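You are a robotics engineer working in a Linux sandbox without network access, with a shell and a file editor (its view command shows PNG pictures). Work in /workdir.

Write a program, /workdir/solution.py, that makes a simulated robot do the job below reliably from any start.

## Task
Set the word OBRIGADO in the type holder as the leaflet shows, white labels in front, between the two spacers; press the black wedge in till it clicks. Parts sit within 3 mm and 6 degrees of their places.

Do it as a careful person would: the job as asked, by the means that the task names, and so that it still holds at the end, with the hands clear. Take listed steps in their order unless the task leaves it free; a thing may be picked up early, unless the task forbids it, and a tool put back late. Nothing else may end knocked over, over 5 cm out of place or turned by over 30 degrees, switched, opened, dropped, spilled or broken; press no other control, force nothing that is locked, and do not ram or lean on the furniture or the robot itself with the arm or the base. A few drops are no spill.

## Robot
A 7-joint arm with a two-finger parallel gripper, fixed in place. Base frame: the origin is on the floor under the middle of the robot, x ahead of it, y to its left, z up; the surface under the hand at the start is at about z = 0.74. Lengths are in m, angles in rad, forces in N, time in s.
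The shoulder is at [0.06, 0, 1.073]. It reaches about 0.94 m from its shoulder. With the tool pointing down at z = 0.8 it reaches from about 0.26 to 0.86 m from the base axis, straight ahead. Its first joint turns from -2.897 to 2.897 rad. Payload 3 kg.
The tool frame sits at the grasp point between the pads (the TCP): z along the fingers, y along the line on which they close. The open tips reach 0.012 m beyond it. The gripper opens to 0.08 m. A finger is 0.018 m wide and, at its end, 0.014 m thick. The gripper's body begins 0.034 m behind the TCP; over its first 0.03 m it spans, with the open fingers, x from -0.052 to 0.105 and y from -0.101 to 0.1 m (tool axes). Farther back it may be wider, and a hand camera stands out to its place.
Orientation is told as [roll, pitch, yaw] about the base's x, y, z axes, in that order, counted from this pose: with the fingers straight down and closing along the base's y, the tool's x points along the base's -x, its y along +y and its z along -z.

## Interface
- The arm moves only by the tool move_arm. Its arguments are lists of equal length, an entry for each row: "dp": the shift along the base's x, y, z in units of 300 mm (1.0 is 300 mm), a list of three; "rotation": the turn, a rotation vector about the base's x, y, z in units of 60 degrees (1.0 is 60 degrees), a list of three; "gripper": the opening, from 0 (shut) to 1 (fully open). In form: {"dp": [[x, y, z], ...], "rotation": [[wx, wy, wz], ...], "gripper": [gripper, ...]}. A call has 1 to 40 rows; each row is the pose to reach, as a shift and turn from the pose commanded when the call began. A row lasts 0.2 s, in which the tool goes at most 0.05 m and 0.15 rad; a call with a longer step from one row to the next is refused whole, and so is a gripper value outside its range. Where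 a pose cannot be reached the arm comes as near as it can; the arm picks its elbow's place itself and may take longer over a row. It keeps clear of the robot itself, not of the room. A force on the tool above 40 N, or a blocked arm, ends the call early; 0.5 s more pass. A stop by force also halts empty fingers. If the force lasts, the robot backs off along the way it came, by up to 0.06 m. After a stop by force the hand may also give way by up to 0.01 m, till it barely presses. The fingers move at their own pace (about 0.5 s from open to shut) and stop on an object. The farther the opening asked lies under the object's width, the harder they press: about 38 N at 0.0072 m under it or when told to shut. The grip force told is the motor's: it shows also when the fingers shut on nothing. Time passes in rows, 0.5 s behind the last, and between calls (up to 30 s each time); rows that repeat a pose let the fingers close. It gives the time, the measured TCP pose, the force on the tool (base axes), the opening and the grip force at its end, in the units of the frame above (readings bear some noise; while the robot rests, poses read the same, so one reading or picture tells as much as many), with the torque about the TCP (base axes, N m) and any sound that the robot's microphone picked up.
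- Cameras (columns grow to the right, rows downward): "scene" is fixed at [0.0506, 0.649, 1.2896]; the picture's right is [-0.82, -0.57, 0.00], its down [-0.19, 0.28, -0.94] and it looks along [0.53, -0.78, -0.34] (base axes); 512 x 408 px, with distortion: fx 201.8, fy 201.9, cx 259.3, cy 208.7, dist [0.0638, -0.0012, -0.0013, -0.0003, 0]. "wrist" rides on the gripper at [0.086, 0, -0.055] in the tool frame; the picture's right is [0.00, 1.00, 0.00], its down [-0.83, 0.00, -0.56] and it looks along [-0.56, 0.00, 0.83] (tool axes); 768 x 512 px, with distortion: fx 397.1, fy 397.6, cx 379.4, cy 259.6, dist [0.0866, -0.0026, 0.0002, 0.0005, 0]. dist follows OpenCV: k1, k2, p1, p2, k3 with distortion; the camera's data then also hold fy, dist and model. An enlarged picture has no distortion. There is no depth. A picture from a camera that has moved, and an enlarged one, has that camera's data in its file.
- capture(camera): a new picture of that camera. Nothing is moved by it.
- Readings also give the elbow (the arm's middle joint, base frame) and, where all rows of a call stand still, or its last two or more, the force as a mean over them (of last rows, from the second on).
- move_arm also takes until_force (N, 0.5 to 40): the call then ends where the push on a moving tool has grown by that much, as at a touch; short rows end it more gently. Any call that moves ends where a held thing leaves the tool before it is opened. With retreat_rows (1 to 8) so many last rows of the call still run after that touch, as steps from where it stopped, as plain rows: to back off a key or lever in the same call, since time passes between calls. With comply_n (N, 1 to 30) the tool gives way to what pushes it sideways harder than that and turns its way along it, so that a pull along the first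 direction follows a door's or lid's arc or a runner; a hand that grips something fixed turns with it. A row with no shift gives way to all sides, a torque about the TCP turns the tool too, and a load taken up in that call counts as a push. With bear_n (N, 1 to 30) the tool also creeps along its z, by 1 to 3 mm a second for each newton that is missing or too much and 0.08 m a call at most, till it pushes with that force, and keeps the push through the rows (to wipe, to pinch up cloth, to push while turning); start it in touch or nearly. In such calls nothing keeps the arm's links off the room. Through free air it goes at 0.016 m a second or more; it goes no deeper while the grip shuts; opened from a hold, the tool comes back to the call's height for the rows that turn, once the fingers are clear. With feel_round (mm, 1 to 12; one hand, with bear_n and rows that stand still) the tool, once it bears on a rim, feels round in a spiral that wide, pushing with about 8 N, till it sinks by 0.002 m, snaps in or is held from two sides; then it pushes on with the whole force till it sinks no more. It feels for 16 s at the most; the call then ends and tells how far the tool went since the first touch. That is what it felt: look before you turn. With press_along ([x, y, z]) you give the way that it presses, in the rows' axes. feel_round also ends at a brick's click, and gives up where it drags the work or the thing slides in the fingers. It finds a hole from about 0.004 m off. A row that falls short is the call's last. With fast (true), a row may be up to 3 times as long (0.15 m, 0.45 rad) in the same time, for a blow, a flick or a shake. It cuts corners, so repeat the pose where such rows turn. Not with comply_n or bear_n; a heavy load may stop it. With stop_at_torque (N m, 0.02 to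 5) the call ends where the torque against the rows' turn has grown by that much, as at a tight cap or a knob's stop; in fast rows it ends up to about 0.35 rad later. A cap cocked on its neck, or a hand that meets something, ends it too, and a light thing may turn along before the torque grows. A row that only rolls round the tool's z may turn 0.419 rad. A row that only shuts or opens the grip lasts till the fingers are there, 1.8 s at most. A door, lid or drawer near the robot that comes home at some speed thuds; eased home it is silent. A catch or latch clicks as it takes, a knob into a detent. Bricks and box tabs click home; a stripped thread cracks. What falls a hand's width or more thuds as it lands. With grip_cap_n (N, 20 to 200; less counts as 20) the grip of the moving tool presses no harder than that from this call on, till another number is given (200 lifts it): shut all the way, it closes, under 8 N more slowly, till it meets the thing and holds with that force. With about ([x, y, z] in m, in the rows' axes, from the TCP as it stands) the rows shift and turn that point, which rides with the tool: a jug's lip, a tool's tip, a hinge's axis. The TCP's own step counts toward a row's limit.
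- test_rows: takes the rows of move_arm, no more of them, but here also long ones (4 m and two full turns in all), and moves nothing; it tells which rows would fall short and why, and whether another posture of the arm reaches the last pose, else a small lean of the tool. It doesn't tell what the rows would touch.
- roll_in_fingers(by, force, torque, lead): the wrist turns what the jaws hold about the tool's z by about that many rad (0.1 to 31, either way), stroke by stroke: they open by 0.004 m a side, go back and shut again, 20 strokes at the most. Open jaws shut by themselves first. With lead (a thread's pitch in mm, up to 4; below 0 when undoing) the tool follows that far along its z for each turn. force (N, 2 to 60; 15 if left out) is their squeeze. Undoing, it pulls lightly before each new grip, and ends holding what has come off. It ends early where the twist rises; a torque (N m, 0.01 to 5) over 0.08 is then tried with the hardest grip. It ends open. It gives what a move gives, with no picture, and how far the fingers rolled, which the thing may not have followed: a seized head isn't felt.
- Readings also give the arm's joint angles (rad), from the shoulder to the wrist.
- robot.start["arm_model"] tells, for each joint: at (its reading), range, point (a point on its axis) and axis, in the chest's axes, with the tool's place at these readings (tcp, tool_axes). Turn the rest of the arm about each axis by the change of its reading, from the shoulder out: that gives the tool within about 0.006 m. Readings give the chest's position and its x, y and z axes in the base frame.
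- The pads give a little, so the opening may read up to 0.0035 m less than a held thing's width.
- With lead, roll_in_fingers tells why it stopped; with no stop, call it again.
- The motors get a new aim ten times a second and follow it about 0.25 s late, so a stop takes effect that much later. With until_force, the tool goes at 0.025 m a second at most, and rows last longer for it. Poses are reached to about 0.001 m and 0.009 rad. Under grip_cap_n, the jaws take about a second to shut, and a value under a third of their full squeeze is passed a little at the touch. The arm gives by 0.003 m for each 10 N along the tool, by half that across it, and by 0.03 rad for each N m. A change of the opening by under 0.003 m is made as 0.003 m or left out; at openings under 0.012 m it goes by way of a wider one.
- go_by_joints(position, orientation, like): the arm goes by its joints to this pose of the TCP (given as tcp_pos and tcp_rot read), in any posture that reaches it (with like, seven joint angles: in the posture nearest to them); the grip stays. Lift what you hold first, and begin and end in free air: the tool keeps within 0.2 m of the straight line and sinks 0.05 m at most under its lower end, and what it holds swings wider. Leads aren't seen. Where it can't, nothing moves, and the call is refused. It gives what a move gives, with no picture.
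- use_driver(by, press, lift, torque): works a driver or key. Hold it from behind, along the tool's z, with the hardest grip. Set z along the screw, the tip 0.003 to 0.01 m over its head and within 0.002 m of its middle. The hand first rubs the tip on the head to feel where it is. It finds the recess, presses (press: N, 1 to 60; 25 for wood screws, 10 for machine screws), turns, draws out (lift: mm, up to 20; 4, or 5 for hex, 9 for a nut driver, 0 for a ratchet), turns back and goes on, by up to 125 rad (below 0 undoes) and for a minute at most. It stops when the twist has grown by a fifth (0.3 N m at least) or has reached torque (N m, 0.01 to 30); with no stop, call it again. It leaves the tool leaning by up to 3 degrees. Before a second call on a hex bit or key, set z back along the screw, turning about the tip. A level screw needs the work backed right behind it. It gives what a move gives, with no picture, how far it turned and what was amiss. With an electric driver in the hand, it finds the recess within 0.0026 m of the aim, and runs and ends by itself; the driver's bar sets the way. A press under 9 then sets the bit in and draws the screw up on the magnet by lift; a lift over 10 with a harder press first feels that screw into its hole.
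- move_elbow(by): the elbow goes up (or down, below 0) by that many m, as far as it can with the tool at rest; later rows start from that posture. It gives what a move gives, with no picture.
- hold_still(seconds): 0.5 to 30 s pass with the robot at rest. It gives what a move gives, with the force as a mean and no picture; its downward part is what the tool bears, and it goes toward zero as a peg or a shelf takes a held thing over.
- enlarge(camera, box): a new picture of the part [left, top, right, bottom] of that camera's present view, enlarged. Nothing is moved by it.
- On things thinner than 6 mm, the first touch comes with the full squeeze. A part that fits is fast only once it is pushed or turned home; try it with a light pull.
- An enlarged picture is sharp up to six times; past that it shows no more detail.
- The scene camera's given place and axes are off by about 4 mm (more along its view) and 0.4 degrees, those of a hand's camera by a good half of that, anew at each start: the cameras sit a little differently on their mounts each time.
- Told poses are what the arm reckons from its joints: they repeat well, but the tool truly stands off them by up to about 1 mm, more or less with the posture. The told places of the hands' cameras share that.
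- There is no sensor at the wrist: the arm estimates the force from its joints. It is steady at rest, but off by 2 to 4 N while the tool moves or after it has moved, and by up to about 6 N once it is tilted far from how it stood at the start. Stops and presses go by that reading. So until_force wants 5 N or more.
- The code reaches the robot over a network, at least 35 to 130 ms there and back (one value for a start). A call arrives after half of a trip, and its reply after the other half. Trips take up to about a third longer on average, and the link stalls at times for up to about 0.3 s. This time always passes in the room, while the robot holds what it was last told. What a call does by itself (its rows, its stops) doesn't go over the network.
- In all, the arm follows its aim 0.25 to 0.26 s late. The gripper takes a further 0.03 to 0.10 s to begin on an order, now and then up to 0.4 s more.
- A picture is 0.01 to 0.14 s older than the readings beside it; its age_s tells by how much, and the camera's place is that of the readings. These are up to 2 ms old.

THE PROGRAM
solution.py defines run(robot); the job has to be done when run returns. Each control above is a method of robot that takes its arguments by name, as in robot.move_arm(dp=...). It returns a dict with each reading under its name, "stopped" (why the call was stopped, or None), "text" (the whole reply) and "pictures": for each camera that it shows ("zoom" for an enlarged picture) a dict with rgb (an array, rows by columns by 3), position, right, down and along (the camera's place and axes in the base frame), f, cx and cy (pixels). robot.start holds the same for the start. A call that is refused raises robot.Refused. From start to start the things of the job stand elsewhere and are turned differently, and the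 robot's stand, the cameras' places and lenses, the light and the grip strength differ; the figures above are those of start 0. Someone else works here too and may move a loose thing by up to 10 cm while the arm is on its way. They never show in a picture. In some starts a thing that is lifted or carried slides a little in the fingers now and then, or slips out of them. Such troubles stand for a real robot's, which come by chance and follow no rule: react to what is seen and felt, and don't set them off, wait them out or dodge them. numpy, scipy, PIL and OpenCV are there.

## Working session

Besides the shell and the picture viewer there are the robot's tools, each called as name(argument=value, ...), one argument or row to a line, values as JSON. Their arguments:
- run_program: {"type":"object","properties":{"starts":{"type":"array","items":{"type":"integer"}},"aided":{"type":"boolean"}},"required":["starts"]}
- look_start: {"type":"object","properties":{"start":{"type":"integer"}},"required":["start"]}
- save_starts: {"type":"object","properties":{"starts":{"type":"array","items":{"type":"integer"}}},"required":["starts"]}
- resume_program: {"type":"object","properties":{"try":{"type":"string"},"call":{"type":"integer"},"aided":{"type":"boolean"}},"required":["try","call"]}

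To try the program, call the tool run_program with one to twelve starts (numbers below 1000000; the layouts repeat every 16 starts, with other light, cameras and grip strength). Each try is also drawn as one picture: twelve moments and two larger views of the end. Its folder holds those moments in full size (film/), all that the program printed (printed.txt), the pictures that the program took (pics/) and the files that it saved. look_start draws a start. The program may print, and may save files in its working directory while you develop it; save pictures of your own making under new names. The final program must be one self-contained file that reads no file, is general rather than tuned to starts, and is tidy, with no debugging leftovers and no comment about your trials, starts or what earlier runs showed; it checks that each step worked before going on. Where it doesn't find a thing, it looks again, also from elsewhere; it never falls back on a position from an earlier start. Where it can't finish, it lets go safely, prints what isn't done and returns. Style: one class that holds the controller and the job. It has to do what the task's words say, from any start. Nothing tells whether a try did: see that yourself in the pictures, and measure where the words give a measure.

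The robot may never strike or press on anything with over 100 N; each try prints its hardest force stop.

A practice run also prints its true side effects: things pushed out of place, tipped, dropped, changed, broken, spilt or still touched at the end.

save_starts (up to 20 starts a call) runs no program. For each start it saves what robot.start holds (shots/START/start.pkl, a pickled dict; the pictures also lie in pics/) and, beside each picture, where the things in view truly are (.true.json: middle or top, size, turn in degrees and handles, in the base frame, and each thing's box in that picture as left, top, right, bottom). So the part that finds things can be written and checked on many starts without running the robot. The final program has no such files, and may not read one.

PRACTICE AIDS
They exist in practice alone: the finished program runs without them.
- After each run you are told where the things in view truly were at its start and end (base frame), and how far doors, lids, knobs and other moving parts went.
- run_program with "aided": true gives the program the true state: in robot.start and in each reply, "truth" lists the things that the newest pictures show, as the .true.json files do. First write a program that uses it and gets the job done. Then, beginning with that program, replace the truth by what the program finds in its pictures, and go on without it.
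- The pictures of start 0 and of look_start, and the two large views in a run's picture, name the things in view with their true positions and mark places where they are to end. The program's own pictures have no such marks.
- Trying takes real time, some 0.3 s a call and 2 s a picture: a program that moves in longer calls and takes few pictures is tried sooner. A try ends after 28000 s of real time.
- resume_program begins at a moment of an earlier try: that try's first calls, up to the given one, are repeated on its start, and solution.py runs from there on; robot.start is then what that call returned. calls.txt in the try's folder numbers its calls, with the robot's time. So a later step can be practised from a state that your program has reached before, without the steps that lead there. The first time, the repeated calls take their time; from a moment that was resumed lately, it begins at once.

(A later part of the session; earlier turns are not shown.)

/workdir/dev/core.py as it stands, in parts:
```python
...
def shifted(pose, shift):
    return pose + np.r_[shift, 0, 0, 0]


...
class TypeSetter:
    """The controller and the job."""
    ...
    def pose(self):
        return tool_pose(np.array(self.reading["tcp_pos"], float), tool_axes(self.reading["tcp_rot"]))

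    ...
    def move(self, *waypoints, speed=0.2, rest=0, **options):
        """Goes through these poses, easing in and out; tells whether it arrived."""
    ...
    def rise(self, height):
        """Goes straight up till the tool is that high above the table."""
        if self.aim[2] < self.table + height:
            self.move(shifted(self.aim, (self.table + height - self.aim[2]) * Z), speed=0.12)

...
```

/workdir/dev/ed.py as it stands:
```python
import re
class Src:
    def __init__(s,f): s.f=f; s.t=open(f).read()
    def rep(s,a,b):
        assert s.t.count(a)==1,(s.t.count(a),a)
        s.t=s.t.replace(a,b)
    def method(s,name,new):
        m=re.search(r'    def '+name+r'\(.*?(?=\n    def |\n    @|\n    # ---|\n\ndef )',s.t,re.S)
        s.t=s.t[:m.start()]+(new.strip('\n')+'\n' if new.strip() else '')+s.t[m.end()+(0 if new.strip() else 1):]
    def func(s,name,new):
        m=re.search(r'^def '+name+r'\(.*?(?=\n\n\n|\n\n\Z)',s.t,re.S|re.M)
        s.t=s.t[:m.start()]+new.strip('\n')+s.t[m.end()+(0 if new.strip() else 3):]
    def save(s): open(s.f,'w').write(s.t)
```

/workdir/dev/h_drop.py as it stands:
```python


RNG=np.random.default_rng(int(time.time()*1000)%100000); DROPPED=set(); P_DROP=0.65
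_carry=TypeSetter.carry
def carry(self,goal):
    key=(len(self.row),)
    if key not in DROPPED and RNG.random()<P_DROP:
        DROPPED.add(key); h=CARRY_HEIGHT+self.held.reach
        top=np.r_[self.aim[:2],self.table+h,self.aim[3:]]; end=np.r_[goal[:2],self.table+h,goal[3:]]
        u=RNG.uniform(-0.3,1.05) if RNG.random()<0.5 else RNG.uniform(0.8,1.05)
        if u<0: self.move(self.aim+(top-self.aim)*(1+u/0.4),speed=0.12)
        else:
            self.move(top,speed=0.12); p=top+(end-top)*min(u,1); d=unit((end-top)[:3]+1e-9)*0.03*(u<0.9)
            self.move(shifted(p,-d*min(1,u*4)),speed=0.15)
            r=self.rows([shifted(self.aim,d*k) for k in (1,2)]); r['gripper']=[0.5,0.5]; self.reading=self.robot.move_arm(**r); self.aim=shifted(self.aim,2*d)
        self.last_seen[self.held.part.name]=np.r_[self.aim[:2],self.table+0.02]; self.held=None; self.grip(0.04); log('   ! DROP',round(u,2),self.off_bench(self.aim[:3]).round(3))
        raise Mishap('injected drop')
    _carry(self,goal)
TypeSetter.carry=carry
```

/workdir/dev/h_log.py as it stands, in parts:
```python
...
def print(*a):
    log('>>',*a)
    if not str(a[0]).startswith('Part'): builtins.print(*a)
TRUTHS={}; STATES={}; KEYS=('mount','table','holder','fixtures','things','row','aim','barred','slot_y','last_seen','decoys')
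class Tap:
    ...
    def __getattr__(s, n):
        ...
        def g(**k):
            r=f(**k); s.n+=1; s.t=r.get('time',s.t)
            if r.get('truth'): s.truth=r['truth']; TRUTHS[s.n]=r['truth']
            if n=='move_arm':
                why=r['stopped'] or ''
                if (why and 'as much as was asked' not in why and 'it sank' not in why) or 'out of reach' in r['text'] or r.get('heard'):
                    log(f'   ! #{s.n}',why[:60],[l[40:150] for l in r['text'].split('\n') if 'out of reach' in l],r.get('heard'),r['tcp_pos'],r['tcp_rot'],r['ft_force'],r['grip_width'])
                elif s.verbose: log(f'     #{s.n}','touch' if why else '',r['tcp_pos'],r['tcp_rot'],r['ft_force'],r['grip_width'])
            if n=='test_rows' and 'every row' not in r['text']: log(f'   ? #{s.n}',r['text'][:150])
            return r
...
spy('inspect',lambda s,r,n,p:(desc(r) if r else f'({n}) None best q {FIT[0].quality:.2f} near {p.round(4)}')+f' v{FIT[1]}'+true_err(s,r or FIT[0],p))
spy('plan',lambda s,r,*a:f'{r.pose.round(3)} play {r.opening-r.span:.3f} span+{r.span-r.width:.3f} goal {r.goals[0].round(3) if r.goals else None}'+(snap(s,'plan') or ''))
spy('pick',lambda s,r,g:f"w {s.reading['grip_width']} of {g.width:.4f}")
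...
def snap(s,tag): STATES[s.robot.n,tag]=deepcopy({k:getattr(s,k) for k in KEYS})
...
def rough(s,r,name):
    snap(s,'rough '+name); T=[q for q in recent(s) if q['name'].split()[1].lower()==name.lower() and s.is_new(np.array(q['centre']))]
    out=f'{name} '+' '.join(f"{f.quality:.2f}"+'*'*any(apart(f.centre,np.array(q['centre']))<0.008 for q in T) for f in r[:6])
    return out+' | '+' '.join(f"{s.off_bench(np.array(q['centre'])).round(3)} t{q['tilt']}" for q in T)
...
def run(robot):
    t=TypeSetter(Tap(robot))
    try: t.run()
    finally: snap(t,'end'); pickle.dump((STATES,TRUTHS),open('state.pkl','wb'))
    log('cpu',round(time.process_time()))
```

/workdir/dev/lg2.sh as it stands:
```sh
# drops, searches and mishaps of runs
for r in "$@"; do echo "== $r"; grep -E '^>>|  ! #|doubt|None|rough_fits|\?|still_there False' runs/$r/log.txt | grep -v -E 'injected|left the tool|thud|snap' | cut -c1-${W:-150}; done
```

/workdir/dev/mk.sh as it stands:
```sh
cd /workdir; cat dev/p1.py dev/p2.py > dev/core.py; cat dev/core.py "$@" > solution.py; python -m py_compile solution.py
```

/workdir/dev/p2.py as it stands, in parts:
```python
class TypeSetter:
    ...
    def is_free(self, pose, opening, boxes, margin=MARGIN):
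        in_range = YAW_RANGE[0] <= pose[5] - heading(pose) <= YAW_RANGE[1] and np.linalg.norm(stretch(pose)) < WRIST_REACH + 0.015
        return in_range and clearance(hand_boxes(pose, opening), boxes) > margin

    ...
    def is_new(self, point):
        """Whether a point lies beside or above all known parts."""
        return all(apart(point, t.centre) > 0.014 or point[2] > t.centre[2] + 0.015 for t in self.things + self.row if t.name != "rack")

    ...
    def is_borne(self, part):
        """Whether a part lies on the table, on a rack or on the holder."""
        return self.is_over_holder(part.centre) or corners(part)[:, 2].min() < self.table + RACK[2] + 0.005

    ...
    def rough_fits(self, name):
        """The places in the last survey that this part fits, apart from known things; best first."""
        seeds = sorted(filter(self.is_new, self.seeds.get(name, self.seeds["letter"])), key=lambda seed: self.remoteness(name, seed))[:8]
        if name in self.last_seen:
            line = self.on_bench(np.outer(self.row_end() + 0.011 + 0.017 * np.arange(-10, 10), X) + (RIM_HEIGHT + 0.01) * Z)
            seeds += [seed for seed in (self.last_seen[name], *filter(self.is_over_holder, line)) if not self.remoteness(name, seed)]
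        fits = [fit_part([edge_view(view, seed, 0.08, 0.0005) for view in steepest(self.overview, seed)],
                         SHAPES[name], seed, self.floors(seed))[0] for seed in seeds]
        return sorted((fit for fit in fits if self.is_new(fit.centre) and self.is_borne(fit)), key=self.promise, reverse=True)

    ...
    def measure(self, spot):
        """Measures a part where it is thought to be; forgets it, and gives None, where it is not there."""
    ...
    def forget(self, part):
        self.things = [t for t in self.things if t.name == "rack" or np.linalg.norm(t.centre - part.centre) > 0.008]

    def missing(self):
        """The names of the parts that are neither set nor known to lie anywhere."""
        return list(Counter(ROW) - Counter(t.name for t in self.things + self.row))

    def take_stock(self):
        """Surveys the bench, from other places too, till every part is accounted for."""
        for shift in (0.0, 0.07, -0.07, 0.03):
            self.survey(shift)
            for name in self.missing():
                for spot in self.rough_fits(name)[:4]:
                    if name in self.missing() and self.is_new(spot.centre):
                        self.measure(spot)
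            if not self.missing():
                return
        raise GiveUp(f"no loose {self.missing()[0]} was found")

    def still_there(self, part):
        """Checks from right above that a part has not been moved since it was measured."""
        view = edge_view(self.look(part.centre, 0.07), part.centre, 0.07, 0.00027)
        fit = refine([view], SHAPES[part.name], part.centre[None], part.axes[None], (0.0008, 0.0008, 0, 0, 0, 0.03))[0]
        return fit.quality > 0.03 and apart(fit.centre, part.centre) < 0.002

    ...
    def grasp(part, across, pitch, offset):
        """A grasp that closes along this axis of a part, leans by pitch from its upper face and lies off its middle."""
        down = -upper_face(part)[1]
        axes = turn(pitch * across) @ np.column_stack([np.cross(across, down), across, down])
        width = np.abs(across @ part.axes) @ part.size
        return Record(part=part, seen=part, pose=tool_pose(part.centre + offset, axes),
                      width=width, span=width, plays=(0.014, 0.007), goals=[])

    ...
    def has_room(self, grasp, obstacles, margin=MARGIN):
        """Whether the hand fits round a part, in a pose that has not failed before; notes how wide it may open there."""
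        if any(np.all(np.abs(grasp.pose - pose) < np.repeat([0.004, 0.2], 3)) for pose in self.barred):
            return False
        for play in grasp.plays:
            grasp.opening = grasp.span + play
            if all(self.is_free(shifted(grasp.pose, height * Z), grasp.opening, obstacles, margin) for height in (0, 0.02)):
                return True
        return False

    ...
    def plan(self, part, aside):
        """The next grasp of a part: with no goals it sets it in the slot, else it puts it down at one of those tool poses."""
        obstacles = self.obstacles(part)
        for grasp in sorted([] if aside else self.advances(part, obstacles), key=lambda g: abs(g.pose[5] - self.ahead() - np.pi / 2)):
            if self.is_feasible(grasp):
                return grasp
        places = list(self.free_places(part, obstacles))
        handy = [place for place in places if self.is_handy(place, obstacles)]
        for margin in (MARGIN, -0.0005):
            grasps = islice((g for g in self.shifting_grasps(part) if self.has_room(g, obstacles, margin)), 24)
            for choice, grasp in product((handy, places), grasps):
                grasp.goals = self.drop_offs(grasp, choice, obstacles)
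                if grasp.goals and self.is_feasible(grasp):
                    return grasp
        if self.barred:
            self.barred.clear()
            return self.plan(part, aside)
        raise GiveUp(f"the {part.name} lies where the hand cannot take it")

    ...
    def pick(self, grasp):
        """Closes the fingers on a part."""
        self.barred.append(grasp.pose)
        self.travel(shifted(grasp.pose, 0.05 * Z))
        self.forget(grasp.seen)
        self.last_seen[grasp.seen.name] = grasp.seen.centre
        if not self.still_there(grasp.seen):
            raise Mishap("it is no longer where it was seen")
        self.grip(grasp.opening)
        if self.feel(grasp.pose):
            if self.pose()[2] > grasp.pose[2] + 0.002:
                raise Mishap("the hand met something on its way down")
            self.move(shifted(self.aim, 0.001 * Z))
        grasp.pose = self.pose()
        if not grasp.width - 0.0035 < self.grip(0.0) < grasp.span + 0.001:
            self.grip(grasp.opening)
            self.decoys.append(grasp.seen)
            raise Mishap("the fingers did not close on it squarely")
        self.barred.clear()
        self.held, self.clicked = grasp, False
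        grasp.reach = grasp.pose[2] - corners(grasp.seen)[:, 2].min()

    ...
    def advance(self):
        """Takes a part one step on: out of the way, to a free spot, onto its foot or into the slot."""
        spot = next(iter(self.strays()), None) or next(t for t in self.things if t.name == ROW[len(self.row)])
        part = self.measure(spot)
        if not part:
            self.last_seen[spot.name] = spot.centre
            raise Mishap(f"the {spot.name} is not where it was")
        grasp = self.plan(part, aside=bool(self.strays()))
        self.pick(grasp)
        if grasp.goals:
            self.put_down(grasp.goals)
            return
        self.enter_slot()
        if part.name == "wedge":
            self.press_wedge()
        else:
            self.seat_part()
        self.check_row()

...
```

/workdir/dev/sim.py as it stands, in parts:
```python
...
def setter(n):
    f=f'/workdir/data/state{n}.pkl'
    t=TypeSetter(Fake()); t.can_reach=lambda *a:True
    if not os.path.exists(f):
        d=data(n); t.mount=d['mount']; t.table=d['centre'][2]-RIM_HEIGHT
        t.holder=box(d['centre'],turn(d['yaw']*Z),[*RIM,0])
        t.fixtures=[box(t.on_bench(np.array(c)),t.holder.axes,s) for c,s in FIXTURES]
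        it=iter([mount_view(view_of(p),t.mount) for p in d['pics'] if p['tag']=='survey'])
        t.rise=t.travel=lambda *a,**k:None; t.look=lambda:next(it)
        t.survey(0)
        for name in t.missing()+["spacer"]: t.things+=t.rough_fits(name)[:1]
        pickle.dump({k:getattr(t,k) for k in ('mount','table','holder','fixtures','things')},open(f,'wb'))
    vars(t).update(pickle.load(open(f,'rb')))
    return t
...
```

```bash
cd /workdir && tail -4 runs/028_start11/log.txt | cut -c1-250; echo; tac runs/028_start12/log.txt | sed '/DROP/q' | tac | cut -c1-190 | head -40; sh dev/lg2.sh 028_start2 028_start3 028_start11 028_start14 | grep -v rough_fits
```

```text
#651 push 35 clicked True z 0.8080 F [-6.2, 1.5, 21.8]
#654 check_row s:0.17[-0.1  0.1] O:0.21[-0.1  0.3] B:0.19[-0.4 -0.1] R:0.20[-0.4  0.1] I:0.18[-0. -0.] G:0.22[-0.2  0.1] A:0.16[-0.1  0.2] D:0.21[-0.2 -0.3] O:0.19[-0.2 -0.3] s:0.25[0.1 0. ]
>> The word is set and the wedge is in.
cpu 92

   ! DROP 1.01 [-0.001 -0.     0.08 ]
>> Part 6: injected drop.
   ! #563  ['rm can: row 4 (row 4: joint 1 at its end (1 is at the shoulder); short by 0.026 m and 0.0 rad)'] None [0.6934, 0.2843, 0.9573] [0.0, 0.302, 0.0] [-0.6, 0.2, 0.6] 0.0799
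#564 survey rack:0.24 rack:0.14 LPOUDAE missing ['G']
#564 rough_fits G 0.12* 0.10* 0.10* 0.09* 0.01 0.02 | [0.009 0.001 0.039] t57 (16.8s)
#568 inspect G [0.594  0.1929 0.7783] yaw -96 up [ 0.   -0.85  0.52] q 0.19 v2 | letter g type d [-0.   0.9  0.3] yaw -97.0 tilt 57
#574 inspect G [0.5941 0.193  0.7786] yaw -97 up [ 0.   -0.84  0.54] q 0.21 v3 | letter g type d [0.1 1.  0.6] yaw -97.0 tilt 57
#575 plan [0.594 0.193 0.784 0.    0.006 1.458] play 0.014 span+0.007 goal [ 0.453  0.061  0.755 -0.     0.     3.275]
#577 still_there True q 0.20 [0.2 0.1 0. ]
>> Part 6: the fingers did not close on it squarely.
   ! #593  ['rm can: row 4 (row 4: joint 1 at its end (1 is at the shoulder); short by 0.025 m and 0.0 rad)'] None [0.6935, 0.2854, 0.9574] [0.002, 0.302, 0.0] [0.2, 0.6, 0.9] 0.0799
#594 survey rack:0.24 rack:0.13 LODUAPE missing ['G']
#594 rough_fits G 0.15* 0.14* 0.11* 0.11* 0.10 0.10 | [0.009 0.001 0.039] t57 (15.5s)
#600 inspect G [0.5939 0.1928 0.7789] yaw -97 up [ 0.   -0.85  0.53] q 0.15 v3 | letter g type d [-0.1  0.8  0.9] yaw -97.0 tilt 57
#607 inspect G [0.5941 0.1927 0.7787] yaw -97 up [ 0.02 -0.85  0.53] q 0.20 v3 | letter g type d [0.1 0.7 0.7] yaw -97.0 tilt 57
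#608 plan [0.594 0.196 0.784 0.    0.269 1.459] play 0.014 span+0.007 goal [ 0.45   0.06   0.755 -0.     0.25   3.275]
#610 still_there True q 0.24 [-0.1  0.2  0. ]
>> Part 6: the fingers did not close on it squarely.
   ! #626  ['rm can: row 4 (row 4: joint 1 at its end (1 is at the shoulder); short by 0.025 m and 0.0 rad)'] None [0.6945, 0.2847, 0.9581] [0.004, 0.298, -0.003] [1.3, -0.1, 0.5] 0.0795
#627 survey rack:0.24 rack:0.13 LPUOAED missing ['G']
#627 rough_fits G 0.01 0.01 0.09 0.28 -0.05 -0.04 | [0.009 0.001 0.039] t57 (15.1s)
#636 inspect (G) None best q -0.06 near [0.6927 0.197  0.7448] v4 | letter p type d [ 12.5  64.1 -14.2] yaw -77.0 tilt 0
#645 inspect (G) None best q -0.09 near [0.5895 0.175  0.7774] v4 | letter g type d [ -4.  -12.2  -7.5] yaw -97.0 tilt 57
#654 inspect (G) None best q 0.01 near [0.5903 0.1256 0.7793] v4 | letter g type d [  0.6 -68.9 -12.7] yaw -97.0 tilt 57
#660 inspect (G) None best q -0.06 near [0.5942 0.2849 0.8004] v3 | type spacer d [-2.1  4.7  7.2] yaw -90.0 tilt 0
   ! #672  ['rm can: row 6 (row 6: joint 1 at its end (1 is at the shoulder); short by 0.018 m and 0.0 rad)'] None [0.6741, 0.2912, 0.9584] [0.004, 0.309, 0.243] [0.1, 0.3, 0.3] 0.0795
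#673 survey rack:0.20 rack:0.26 PUOLDE missing ['G', 'A']
#673 rough_fits G 0.10 0.03 0.05 0.02 -0.04 0.11 | [0.009 0.001 0.039] t57 (21.0s)
#679 inspect (G) None best q -0.01 near [0.5969 0.2504 0.7965] v3 | letter b type d [-0.9  1.3 20.1] yaw -90.0 tilt 0
#689 inspect (G) None best q -0.01 near [0.5891 0.115  0.7761] v4 | letter g type d [ -1.1 -71.5  -7.2] yaw -97.0 tilt 57
#695 inspect (G) None best q 0.05 near [0.6767 0.3111 0.7593] v3 | letter d type d [-52.3 -15.3  -8.6] yaw -85.0 tilt 0
#702 inspect (G) None best q -0.01 near [0.6652 0.3124 0.7564] v3 | letter d type d [-56.3 -15.9  -9.4] yaw -85.0 tilt 0
#702 rough_fits A 0.32* -0.00 -0.01 -0.03 -0.03 | [-0.226  0.134  0.021] t0
   ! #703  ['rm can: row 12 (row 12: joint 1 at its end (1 is at the shoulder); short by 0.006 m and 0.122 rad)'] None [0.6942, 0.3573, 0.8689] [0.0, 0.0, 1.689] [1.7, -0.4, -0.3] 0.0795
   ! #705  ['rm can: row 1 (row 1: joint 1 at its end (1 is at the shoulder); short by 0.008 m and 0.017 rad)'] None [0.694, 0.3577, 0.869] [0.0, 0.0, 1.691] [1.7, -0.3, -0.3] 0.0795
#706 inspect A [0.7282 0.4273 0.7598] yaw -85 up [ 0. -0.  1.] q 0.25 v2 | letter a type d [ 0.2  1.3 -0.2] yaw -85.0 tilt 0
   ! #707  ['rm can: row 5 (row 5: joint 1 at its end (1 is at the shoulder); short by 0.015 m and 0.087 rad)'] None [0.6472, 0.3793, 0.8866] [-0.003, 0.054, 1.335] [2.0, 0.7, 1.0] 0.0795
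   ! #717  ['rm can: row 3 (row 3: joint 1 at its end (1 is at the shoulder); short by 0.009 m and 0.0 rad)'] None [0.6638, 0.3359, 0.9568] [0.002, 0.302, -0.217] [0.0, 1.2, 0.6] 0.0795
#718 survey rack:0.21 rack:0.07 DPOLEU missing ['G']
#718 rough_fits G 0.14* -0.03 -0.04 0.12* 0.12* -0.03 | [0.009 0.001 0.039] t57 (25.1s)
== 028_start2
#49 plan [0.531 0.239 0.762 0.    0.    1.176] play 0.014 span+0.000 goal None
#99 plan [0.501 0.095 0.763 0.    0.    1.762] play 0.014 span+0.000 goal None
#138 plan [0.502 0.097 0.763 0.    0.    1.76 ] play 0.014 span+0.000 goal None
>> Part 2: it slipped out of the fingers.
#190 plan [ 0.814 -0.054  0.771  0.     0.     1.758] play 0.014 span+0.000 goal None
#212 plan [0.789 0.28  0.771 0.    0.    1.877] play 0.014 span+0.000 goal None
#257 plan [0.502 0.026 0.763 0.    0.    1.631] play 0.014 span+0.000 goal None
#280 plan [ 0.759 -0.066  0.771  0.     0.     1.755] play 0.014 span+0.000 goal None
#302 plan [0.75  0.214 0.771 0.    0.    1.859] play 0.014 span+0.000 goal None
#325 plan [0.735 0.264 0.771 0.    0.    1.863] play 0.014 span+0.000 goal None
#398 plan [ 0.499 -0.027  0.762  0.     0.    -0.089] play 0.014 span+0.000 goal None
#420 plan [0.774 0.328 0.771 0.    0.    1.863] play 0.014 span+0.000 goal None
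#445 plan [0.773 0.329 0.771 0.    0.    1.872] play 0.014 span+0.000 goal None
#467 plan [0.803 0.233 0.771 0.    0.    1.869] play 0.014 span+0.000 goal None
>> Part 8: it slipped out of the fingers.
#491 plan [0.801 0.234 0.771 0.    0.    1.862] play 0.014 span+0.000 goal None
#513 plan [0.504 0.099 0.762 0.    0.    1.756] play 0.014 span+0.000 goal None
#558 plan [0.503 0.238 0.763 0.    0.    2.016] play 0.014 span+0.000 goal None
#581 plan [0.551 0.153 0.763 0.    0.    1.846] play 0.014 span+0.000 goal None
#686 plan [0.496 0.115 0.771 0.    0.    0.189] play 0.014 span+0.000 goal None
>> The word is set and the wedge is in.
== 028_start3
#49 plan [0.553 0.185 0.764 0.    0.    2.928] play 0.014 span+0.000 goal None
#116 plan [0.45  0.072 0.763 0.    0.    1.691] play 0.014 span+0.000 goal None
#138 plan [ 0.758 -0.117  0.772  0.     0.     1.978] play 0.014 span+0.000 goal None
#160 plan [0.725 0.179 0.772 0.    0.    1.536] play 0.014 span+0.000 goal None
#182 plan [ 0.706 -0.141  0.772  0.     0.     1.969] play 0.014 span+0.000 goal None
#204 plan [0.668 0.13  0.771 0.    0.    1.539] play 0.014 span+0.000 goal None
#271 plan [0.446 0.069 0.764 0.    0.    0.109] play 0.014 span+0.000 goal None
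#294 plan [0.669 0.181 0.772 0.    0.    1.522] play 0.014 span+0.000 goal None
#360 plan [ 0.447  0.078  0.764 -0.     0.     0.111] play 0.014 span+0.000 goal None
#384 plan [0.725 0.23  0.772 0.    0.    1.535] play 0.014 span+0.000 goal None
#429 plan [0.454 0.052 0.764 0.    0.    1.686] play 0.014 span+0.000 goal None
#452 plan [0.723 0.13  0.772 0.    0.    1.531] play 0.014 span+0.000 goal None
#541 plan [0.449 0.07  0.764 0.    0.    1.682] play 0.014 span+0.000 goal None
#563 plan [0.434 0.188 0.763 0.    0.    1.879] play 0.014 span+0.000 goal None
#631 plan [0.45  0.072 0.763 0.    0.    1.695] play 0.014 span+0.000 goal None
#718 plan [0.45  0.072 0.772 0.    0.    1.683] play 0.014 span+0.000 goal None
>> The word is set and the wedge is in.
== 028_start11
#42 inspect (spacer) None best q -0.04 near [0.5823 0.4876 0.7636] v3 | clear lock plate d [-23.4 -72.4   8.4] yaw -90.0 tilt 0
#56 plan [0.525 0.379 0.763 0.    0.    0.914] play 0.014 span+0.000 goal None
#122 plan [0.449 0.167 0.763 0.    0.    1.932] play 0.014 span+0.000 goal None
#145 plan [ 0.672 -0.044  0.771  0.     0.     1.942] play 0.014 span+0.000 goal None
#212 plan [0.445 0.167 0.763 0.    0.    0.321] play 0.014 span+0.000 goal None
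#234 plan [0.734 0.264 0.771 0.    0.    1.483] play 0.014 span+0.000 goal None
#257 plan [ 0.62  -0.065  0.771  0.     0.     1.945] play 0.014 span+0.000 goal None
#301 plan [0.453 0.148 0.763 0.    0.    1.898] play 0.014 span+0.000 goal None
#323 plan [0.675 0.218 0.771 0.    0.    1.476] play 0.014 span+0.000 goal None
#345 plan [0.678 0.269 0.771 0.    0.    1.484] play 0.014 span+0.000 goal None
#385 plan [0.453 0.151 0.763 0.    0.    1.892] play 0.014 span+0.000 goal None
#407 plan [0.731 0.216 0.771 0.    0.    1.481] play 0.014 span+0.000 goal None
#434 plan [0.661 0.178 0.763 0.    0.    1.561] play 0.014 span+0.000 goal None
#456 plan [ 0.689 -0.09   0.771  0.     0.     1.943] play 0.014 span+0.000 goal None
#478 plan [0.567 0.314 0.763 0.    0.    2.539] play 0.014 span+0.000 goal None
#548 plan [0.444 0.166 0.763 0.    0.    0.338] play 0.014 span+0.000 goal None
#618 plan [0.45  0.168 0.771 0.    0.    1.921] play 0.014 span+0.000 goal None
>> The word is set and the wedge is in.
== 028_start14
#37 inspect (spacer) None best q -0.05 near [0.6261 0.3881 0.7586] v3 | clear lock plate d [-24.6 -73.9   7.1] yaw -90.0 tilt 0
#55 plan [0.555 0.141 0.763 0.    0.    2.162] play 0.014 span+0.000 goal None
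#77 plan [ 0.81  -0.069  0.771  0.     0.     1.384] play 0.014 span+0.000 goal None
#166 plan [ 0.501  0.068  0.763  0.     0.    -1.475] play 0.014 span+0.000 goal None
#190 plan [ 0.763 -0.012  0.771  0.     0.     1.381] play 0.014 span+0.000 goal None
#268 plan [0.498 0.064 0.763 0.    0.    0.099] play 0.014 span+0.000 goal None
#290 plan [0.782 0.127 0.771 0.    0.    1.742] play 0.014 span+0.000 goal None
#336 plan [0.504 0.044 0.762 0.    0.    1.666] play 0.014 span+0.000 goal None
#358 plan [0.773 0.178 0.771 0.    0.    1.757] play 0.014 span+0.000 goal None
#442 plan [0.498 0.081 0.763 0.    0.    0.084] play 0.014 span+0.000 goal None
#465 plan [0.819 0.237 0.771 0.    0.    1.755] play 0.014 span+0.000 goal None
#510 plan [0.505 0.048 0.762 0.    0.    1.663] play 0.014 span+0.000 goal None
#549 plan [0.503 0.046 0.763 0.    0.    1.67 ] play 0.014 span+0.000 goal None
   ! #585 stopped in row 8: the force on the tool passed its limit at  [] None [0.5027, 0.0501, 0.7636] [-0.004, 0.0, -3.044] [-0.6, -1.3, 1.3] 0.0155
#594 plan [0.503 0.047 0.763 0.    0.    1.665] play 0.014 span+0.000 goal None
#634 plan [0.503 0.047 0.763 0.    0.    1.674] play 0.014 span+0.000 goal None
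#656 plan [0.702 0.151 0.763 0.    0.    1.435] play 0.014 span+0.000 goal None
#685 plan [0.702 0.152 0.763 0.    0.    1.426] play 0.014 span+0.000 goal None
#789 plan [0.501 0.066 0.771 0.    0.    1.658] play 0.014 span+0.000 goal None
>> The word is set and the wedge is in.
```

View /workdir/runs/028_start11/film.png

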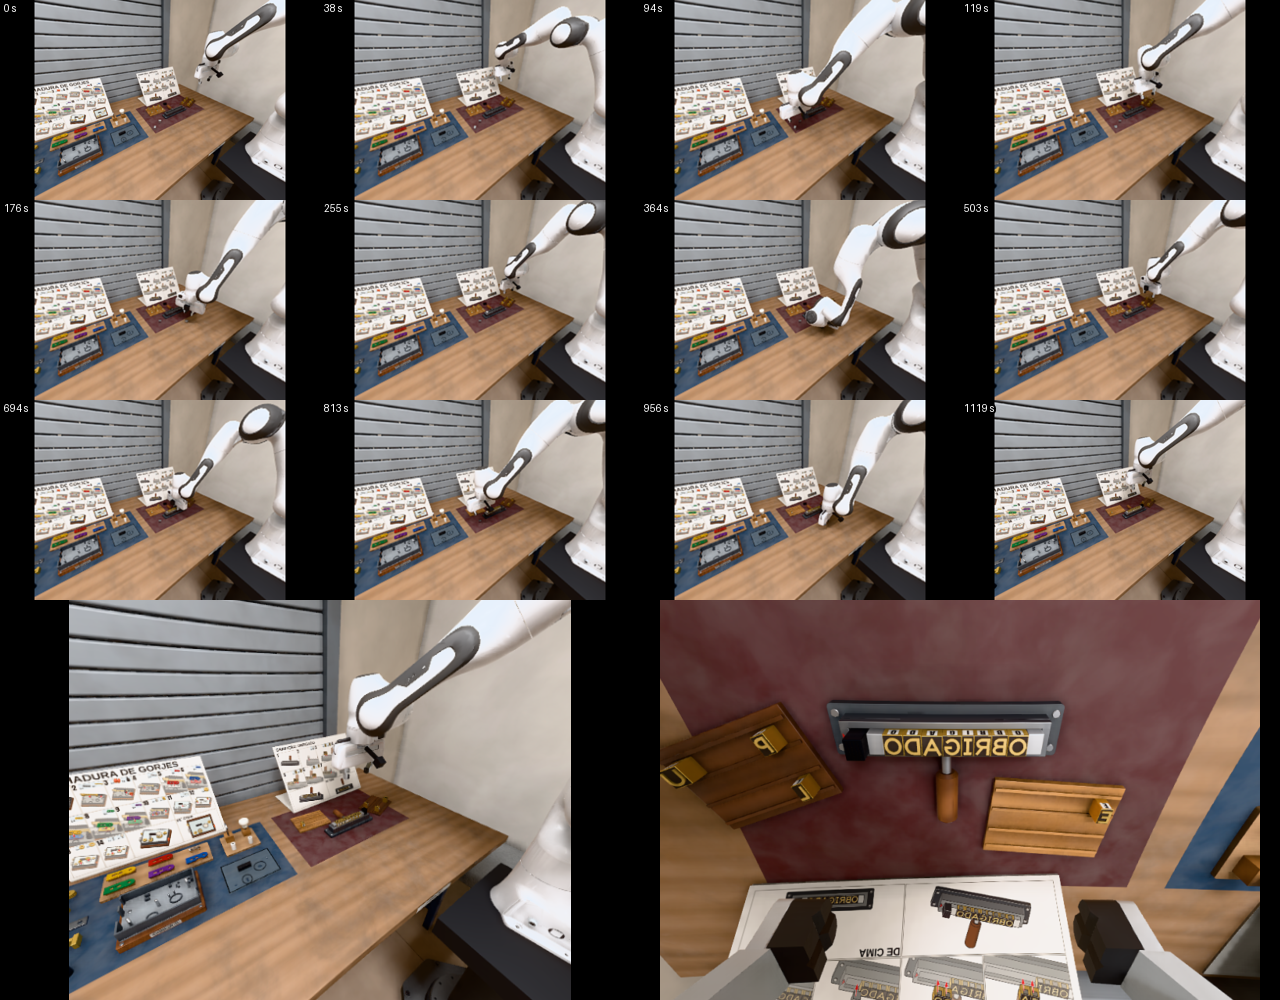

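```bash
cd /workdir && cat > /tmp/e6.py <<'EOF'
exec(open('dev/ed.py').read())
s=Src('dev/p2.py')
s.rep('''            if all(self.is_free(shifted(grasp.pose, height * Z), grasp.opening, obstacles, margin) for height in (0, 0.02)):
''','''            stages = ((0, grasp.opening), (0.02, grasp.opening), (0, grasp.width))
            if all(self.is_free(shifted(grasp.pose, height * Z), opening, obstacles, margin) for height, opening in stages):
''')
s.rep('''        self.forget(grasp.seen)
        self.last_seen[grasp.seen.name] = grasp.seen.centre
        if not self.still_there(grasp.seen):
''','''        if not self.still_there(grasp.seen):
            self.forget(grasp.seen)
''')
s.rep("            self.decoys.append(grasp.seen)\n","")
s.rep("        self.barred.clear()\n        self.held, self.clicked","        self.barred.clear()\n        self.forget(grasp.seen)\n        self.held, self.clicked")
s.rep('''        part = self.measure(spot)
        if not part:
            self.last_seen[spot.name] = spot.centre
''','''        self.last_seen[spot.name] = spot.centre
        part = self.measure(spot)
        if not part:
''')
s.rep('''                for spot in self.rough_fits(name)[:4]:
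                    if name in self.missing() and self.is_new(spot.centre):
                        self.measure(spot)
''','''                fits = self.rough_fits(name)
                for _ in range(4):
                    fits = [fit for fit in fits if self.is_new(fit.centre)]
                    if fits and name in self.missing():
                        self.measure(max(fits, key=self.promise))
''')
s.rep("return sorted((fit for fit in fits if self.is_new(fit.centre) and self.is_borne(fit)), key=self.promise, reverse=True)","return list(filter(self.is_borne, fits))")
s.rep('''that this part fits, apart from known things; best first."""''','''that this part fits, more or less."""''')
s.save()
s=Src('dev/h_log.py')
s.rep("    snap(s,'rough '+name);","    r=sorted((f for f in r if s.is_new(f.centre)),key=s.promise,reverse=True); snap(s,'rough '+name);")
s.rep("            if n=='move_arm':\n","            if n=='move_arm':\n                JOINTS.append([s.n,*r['tcp_pos'],*r['tcp_rot'],*r['joint angles'],*r['elbow']])\n")
s.rep("TRUTHS={};","JOINTS=[]; TRUTHS={};")
s.rep("finally: snap(t,'end');","finally: np.save('joints.npy',JOINTS); snap(t,'end');")
s.rep("if r.goals else None}'","if r.goals else \"slot\"}'")
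s.rep("""goal {r.goals[0].round(3) if r.goals else "slot"}'""","""goal {r.goals[0].round(3) if r.goals else 0}'""")
s.save()
s=Src('dev/sim.py')
s.rep("t.things+=t.rough_fits(name)[:1]","t.things+=sorted((f for f in t.rough_fits(name) if t.is_new(f.centre)),key=t.promise)[-1:]")
s.save()
EOF
python /tmp/e6.py && sh dev/mk.sh dev/h_log.py dev/h_drop.py && python - <<'EOF'
import pickle
d=pickle.load(open('/workdir/shots/12/start.pkl','rb'))
print([k for k in d]); print(d['joint angles'] if 'joint angles' in d else ''); 
for j in d['arm_model']['joints'] if isinstance(d['arm_model'],dict) and 'joints' in d['arm_model'] else [d['arm_model']]: print(j)
import glob,numpy as np
for n in range(16):
    d=pickle.load(open(f'/workdir/shots/{n}/start.pkl','rb')); print(n,d['joint angles'],d['tcp_pos'])
EOF
```

```text
['stopped', 'text', 'time', 'tcp_pos', 'tcp_rot', 'ft_force', 'ft_torque', 'grip_width', 'gripper_force', 'joint angles', 'elbow', 'chest position', 'chest axes', 'pictures', 'arm_model']
[-0.168, -0.403, -0.031, 2.484, -0.014, 1.061, -0.19]
{'at': [-0.16825, -0.40247, -0.03194, 2.48308, -0.01379, 1.06046, -0.19111], 'range': [[-2.86234, 2.86234], [-1.72788, 1.72788], [-2.86234, 2.86234], [0.10472, 3.03687], [-2.86234, 2.86234], [-0.57596, 3.12414], [-3.64774, 2.07694]], 'point': [[0.06, 0.0, 0.0], [0.06, 0.0, 0.0], [-0.062, 0.0207, 0.2907], [0.0123, 0.0054, 0.323], [0.3807, -0.0669, 0.2076], [0.3807, -0.0669, 0.2076], [0.4672, -0.0835, 0.1006]], 'axis': [[0.0, 0.0, 1.0], [0.1674, 0.9859, 0.0], [-0.3862, 0.0656, 0.9201], [0.1963, 0.9805, 0.0125], [0.857, -0.1653, -0.4881], [0.1897, 0.9818, 0.0005], [0.0004, 0.0004, -1.0]], 'slides': [False, False, False, False, False, False, False], 'tcp': [0.4672, -0.0835, 0.0006], 'tool_axes': [[-1.0, -0.0002, -0.0004], [-0.0002,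 1.0, 0.0004], [0.0004, 0.0004, -1.0]]}
0 [0.206, -0.508, 0.019, 2.555, 0.01, 1.094, 0.218] [0.4357, 0.0867, 1.0789]
1 [1.045, -0.552, 0.016, 2.705, 0.01, 0.988, 1.054] [0.2347, 0.313, 1.036]
2 [0.628, -0.3, 0.0, 2.576, -0.002, 0.866, 0.627] [0.3988, 0.2461, 1.0056]
3 [0.269, -0.419, 0.028, 2.663, 0.014, 0.895, 0.281] [0.43, 0.1123, 1.0133]
4 [0.841, -0.312, -0.106, 2.552, -0.042, 0.904, 0.766] [0.3733, 0.282, 1.0182]
5 [0.014, -0.211, 0.007, 2.517, 0.002, 0.834, 0.021] [0.5026, 0.0094, 0.9958]
6 [0.18, -0.45, -0.775, 2.44, -0.356, 1.063, -0.363] [0.4077, -0.2629, 1.057]
7 [0.241, -0.339, -0.623, 2.538, -0.25, 0.901, -0.197] [0.4564, -0.162, 1.0096]
8 [-0.012, -0.335, -0.024, 2.623, -0.012, 0.853, -0.028] [0.4655, -0.0148, 1.0013]
9 [0.262, -0.321, 0.003, 2.512, 0.002, 0.951, 0.264] [0.4725, 0.1113, 1.0363]
10 [0.01, -0.56, -0.01, 2.651, -0.01, 1.052, 0.003] [0.4241, -0.0011, 1.0584]
11 [-0.028, -0.257, -0.024, 2.517, -0.009, 0.881, -0.045] [0.4958, -0.0222, 1.0116]
12 [-0.168, -0.403, -0.031, 2.484, -0.014, 1.061, -0.19] [0.4673, -0.0835, 1.0736]
13 [-0.316, -0.693, -0.07, 2.717, -0.049, 1.115, -0.347] [0.3663, -0.1258, 1.0668]
14 [0.234, -0.621, 0.0, 2.651, 0.0, 1.112, 0.234] [0.4021, 0.0818, 1.0748]
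15 [0.148, -0.431, -0.815, 2.349, -0.344, 1.121, -0.466] [0.3948, -0.3057, 1.08]
```

run_program(
  starts=[12,15,8],
  aided=true,
)

```text
start 12: the program ran to its end; ended at 1137 s after 647 calls; force stops 0; side effects: none; picture: runs/029_start12/film.png
truly, at the start (base frame, m): type spacer middle [0.518, 0.302, 0.749], turned -86.0 degrees; letter o type middle [0.745, 0.098, 0.76], turned -77.0 degrees; letter b type middle [0.732, 0.378, 0.76], turned -85.0 degrees; letter r type middle [0.691, 0.085, 0.76], turned -77.0 degrees; letter i type middle [0.681, 0.324, 0.76], turned -85.0 degrees; letter g type middle [0.676, 0.373, 0.76], turned -85.0 degrees; letter a type middle [0.728, 0.426, 0.76], turned -85.0 degrees; letter d type middle [0.736, 0.329, 0.76], turned -85.0 degrees; letter o type middle [0.756, 0.05, 0.76], turned -77.0 degrees; type spacer middle [0.512, 0.364, 0.749], turned -66.0 degrees; type wedge middle [0.482, 0.17, 0.748], turned -33.0 degrees; letter u type middle [0.702, 0.037, 0.76], turned -77.0 degrees; letter p type middle [0.679, 0.132, 0.76], turned -77.0 degrees; dark type rack middle [0.718, 0.091, 0.745], turned -77.0 degrees
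truly, at the end (base frame, m): type spacer middle [0.593, 0.28, 0.774], turned -90.0 degrees; letter o type middle [0.593, 0.264, 0.776], turned 90.0 degrees; letter b type middle [0.593, 0.248, 0.776], turned -90.0 degrees; letter r type middle [0.593, 0.233, 0.776], turned -90.0 degrees; letter i type middle [0.593, 0.22, 0.776], turned -90.0 degrees; letter g type middle [0.593, 0.206, 0.776], turned -90.0 degrees; letter a type middle [0.593, 0.188, 0.776], turned -90.0 degrees; letter d type middle [0.593, 0.171, 0.776], turned -90.0 degrees; letter o type middle [0.593, 0.154, 0.776], turned -90.0 degrees; type spacer middle [0.593, 0.137, 0.774], turned -90.0 degrees; type wedge middle [0.593, 0.121, 0.78], turned -90.0 degrees; letter p type middle [0.68, 0.133, 0.76], turned -77.0 degrees; letter l type middle [0.734, 0.146, 0.76], turned -77.0 degrees; dark type rack middle [0.719, 0.092, 0.745], turned -77.0 degrees; letter u type middle [0.702, 0.037, 0.76], turned -77.0 degrees; light type rack middle [0.705, 0.375, 0.745], turned -85.0 degrees
The word is set and the wedge is in.

start 15: the program ran to its end; ended at 1396 s after 784 calls; force stops 0; side effects: none; picture: runs/029_start15/film.png
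truly, at the start (base frame, m): type spacer middle [0.626, 0.211, 0.749], turned -95.0 degrees; letter o type middle [0.791, -0.12, 0.76], turned -90.0 degrees; letter b type middle [0.811, 0.13, 0.76], turned -106.0 degrees; letter r type middle [0.737, -0.11, 0.76], turned 3.0 degrees; letter i type middle [0.744, 0.098, 0.76], turned -106.0 degrees; letter g type middle [0.757, 0.145, 0.76], turned -106.0 degrees; letter a type middle [0.825, 0.177, 0.76], turned -106.0 degrees; letter d type middle [0.798, 0.083, 0.76], turned -106.0 degrees; letter o type middle [0.791, -0.169, 0.76], turned -90.0 degrees; type spacer middle [0.563, 0.17, 0.749], turned -127.0 degrees; type wedge middle [0.554, -0.022, 0.748], turned -173.0 degrees
truly, at the end (base frame, m): type spacer middle [0.643, -0.062, 0.774], turned -90.0 degrees; letter o type middle [0.643, -0.047, 0.776], turned -90.0 degrees; letter b type middle [0.643, 0.048, 0.776], turned -90.0 degrees; letter r type middle [0.643, 0.033, 0.776], turned -90.0 degrees; letter i type middle [0.643, 0.02, 0.776], turned -90.0 degrees; letter g type middle [0.643, 0.006, 0.776], turned -90.0 degrees; letter a type middle [0.643, -0.012, 0.776], turned -90.0 degrees; letter d type middle [0.643, -0.03, 0.776], turned -90.0 degrees; letter o type middle [0.643, 0.064, 0.776], turned -90.0 degrees; type spacer middle [0.643, 0.08, 0.774], turned -90.0 degrees; type wedge middle [0.643, -0.079, 0.78], turned -90.0 degrees; letter p type middle [0.735, -0.071, 0.76], turned -90.0 degrees; letter l type middle [0.791, -0.071, 0.76], turned -90.0 degrees; dark type rack middle [0.763, -0.12, 0.745], turned -90.0 degrees; letter u type middle [0.735, -0.169, 0.76], turned -90.0 degrees; light type rack middle [0.784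, 0.137, 0.745], turned -106.0 degrees
The word is set and the wedge is in.

start 8: the program ran to its end; ended at 968 s after 567 calls; force stops 1, the hardest at 40 N; side effects: none; picture: runs/029_start8/film.png
truly, at the start (base frame, m): type spacer middle [0.677, 0.122, 0.749], turned -126.0 degrees; letter o type middle [0.733, -0.118, 0.76], turned -55.0 degrees; letter b type middle [0.759, 0.24, 0.76], turned -87.0 degrees; letter r type middle [0.687, -0.15, 0.76], turned -55.0 degrees; letter i type middle [0.705, 0.189, 0.76], turned -87.0 degrees; letter g type middle [0.703, 0.238, 0.76], turned -87.0 degrees; letter a type middle [0.757, 0.289, 0.76], turned -87.0 degrees; letter d type middle [0.761, 0.191, 0.76], turned -87.0 degrees; letter o type middle [0.761, -0.158, 0.76], turned -55.0 degrees; type spacer middle [0.532, 0.262, 0.749], turned -58.0 degrees; type wedge middle [0.564, 0.186, 0.748], turned 48.0 degrees; letter p type middle [0.659, -0.11, 0.76], turned -55.0 degrees; letter l type middle [0.704, -0.078, 0.76], turned -55.0 degrees; dark type rack middle [0.71, -0.134, 0.745], turned -55.0 degrees; letter u type middle [0.715, -0.19, 0.76], turned -55.0 degrees; light type rack middle [0.731, 0.239, 0.745], turned -87.0 degrees
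truly, at the end (base frame, m): type spacer middle [0.593, -0.013, 0.774], turned -90.0 degrees; letter o type middle [0.593, 0.114, 0.776], turned -90.0 degrees; letter b type middle [0.593, 0.098, 0.776], turned -90.0 degrees; letter r type middle [0.593, 0.083, 0.776], turned -90.0 degrees; letter i type middle [0.593, 0.07, 0.776], turned 90.0 degrees; letter g type middle [0.593, 0.056, 0.776], turned -90.0 degrees; letter a type middle [0.593, 0.038, 0.776], turned -90.0 degrees; letter d type middle [0.593, 0.021, 0.776], turned -90.0 degrees; letter o type middle [0.593, 0.004, 0.776], turned -90.0 degrees; type spacer middle [0.593, 0.13, 0.774], turned -90.0 degrees; type wedge middle [0.593, -0.029, 0.78], turned -90.0 degrees; letter p type middle [0.659, -0.11, 0.76], turned -55.0 degrees; letter l type middle [0.704, -0.078, 0.76], turned -55.0 degrees; dark type rack middle [0.71, -0.133, 0.745], turned -55.0 degrees; light type rack middle [0.73, 0.239, 0.745], turned -88.0 degrees; letter e type middle [0.701, 0.287, 0.76], turned -88.0 degrees
The word is set and the wedge is in.
```

```bash
cd /workdir && cp dev/core.py dev/core_ok3.py && cat > dev/jplot.py <<'EOF'
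import sys,numpy as np,cv2
rows=[]
cols=[(0,0,255),(0,160,0),(255,0,0),(0,0,0),(200,0,200),(0,160,220)]
for run in sys.argv[1:]:
    J=np.load(f'/workdir/runs/{run}/joints.npy'); im=np.full((260,1200,3),255,np.uint8)
    b=np.arctan2(J[:,2],J[:,1]-0.06); e=J[:,14:17]-[0.06,0,1.073]
    curves=[J[:,7]-b,J[:,8],J[:,9],e[:,2]*10,J[:,11],10*(-e[:,0]*np.sin(b)+e[:,1]*np.cos(b))]
    for y in range(-3,4): cv2.line(im,(0,130-40*y),(1200,130-40*y),(215,215,215) if y else (150,150,150))
    for c,col in zip(curves,cols): cv2.polylines(im,[np.c_[J[:,0]/J[-1,0]*1190,130-40*c].astype(np.int32)],False,col,1,cv2.LINE_AA)
    cv2.putText(im,f'{run} n={int(J[-1,0])}  red j1-b, green j2, blue j3, black elbow z, purple j5, orange elbow side',(5,255),0,0.45,(0,0,0)); rows.append(im)
cv2.imwrite('/workdir/view/a.png',np.vstack(rows))
EOF
python dev/jplot.py 029_start12 029_start15 029_start8; sh dev/lg2.sh 029_start12 029_start15 029_start8 | grep -v rough_fits
```

```text
== 029_start12
>> The word is set and the wedge is in.
== 029_start15
>> Part 10: the fingers did not close on it squarely.
#532 inspect (spacer) None best q -0.19 near [0.6255 0.2117 0.7505] v4 | type spacer d [ 18.6 -81.9  18.9] yaw -100.0 tilt 0
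>> Part 10: the spacer is not where it was.
#550 inspect (spacer) None best q -0.05 near [0.6382 0.3419 0.7658] v3 | type spacer d [27.  44.5  9.9] yaw -100.0 tilt 0
#557 inspect (spacer) None best q -0.05 near [0.6382 0.3419 0.7658] v3 | type spacer d [ 6.7 44.4 10.9] yaw -100.0 tilt 0
#564 inspect (spacer) None best q -0.10 near [0.6368 0.378  0.7566] v3 | clear lock plate d [ -9.3 -35.2   3.4] yaw -90.0 tilt 0
>> The word is set and the wedge is in.
== 029_start8
#38 inspect (spacer) None best q -0.03 near [0.5933 0.3933 0.7634] v3 | clear lock plate d [-12.5 -70.7  11.6] yaw -90.0 tilt 0
   ! #367 stopped in row 2: the force on the tool passed its limit at  [] None [0.5925, 0.0161, 0.7872] [-0.007, -0.003, 1.576] [-0.8, -0.5, 2.6] 0.01
>> The word is set and the wedge is in.
```

View /workdir/view/a.png

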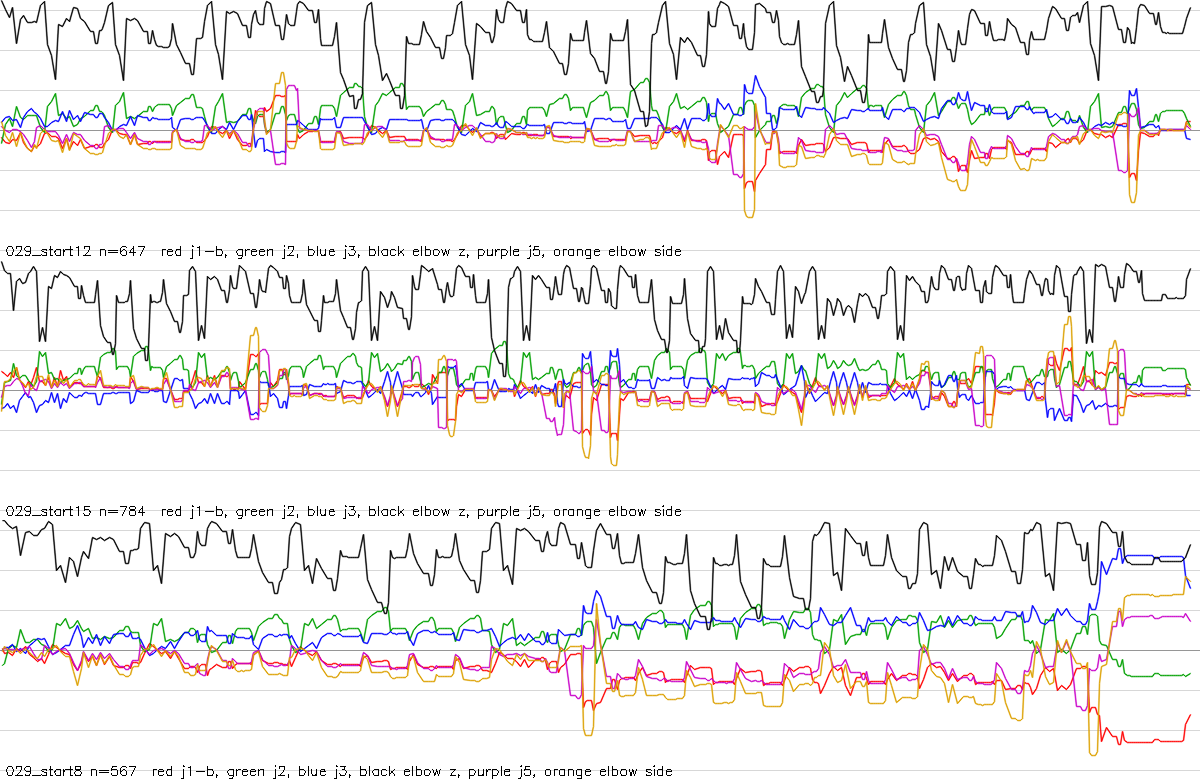

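```bash
cd /workdir && cat > /tmp/exp.py <<'EOF'


def run(robot):
    t=TypeSetter(robot)
    def show(tag): print(tag,t.reading['time'],t.reading['tcp_pos'],t.reading['tcp_rot'],t.reading['joint angles'],t.reading['elbow'],t.reading['stopped'])
    show('start'); t.rise(0.15)
    t.move(np.r_[0.53,0.05,1.04,0,0,0.1]); show('high')
    t.reading=robot.go_by_joints(position=[0.53,0.05,1.04],orientation=[0,0,0.1],like=[0.1,0,0,2.2,0,0.9,0]); show('joints'); print(t.reading['text'][:300])
    t.aim=t.pose(); t.move(np.r_[0.6,0.05,0.9,0,0,1.5]); show('low')
    t.reading=robot.move_elbow(by=-0.05); show('down'); print(t.reading['text'][:200])
    t.reading=robot.move_elbow(by=0.2); show('up'); print(t.reading['text'][:200])
EOF
sh dev/mk.sh /tmp/exp.py; tail -3 runs/029_start8/calls.txt
```

```text
565 965.1 s move_arm
566 965.2 s enlarge
567 967.5 s move_arm
```

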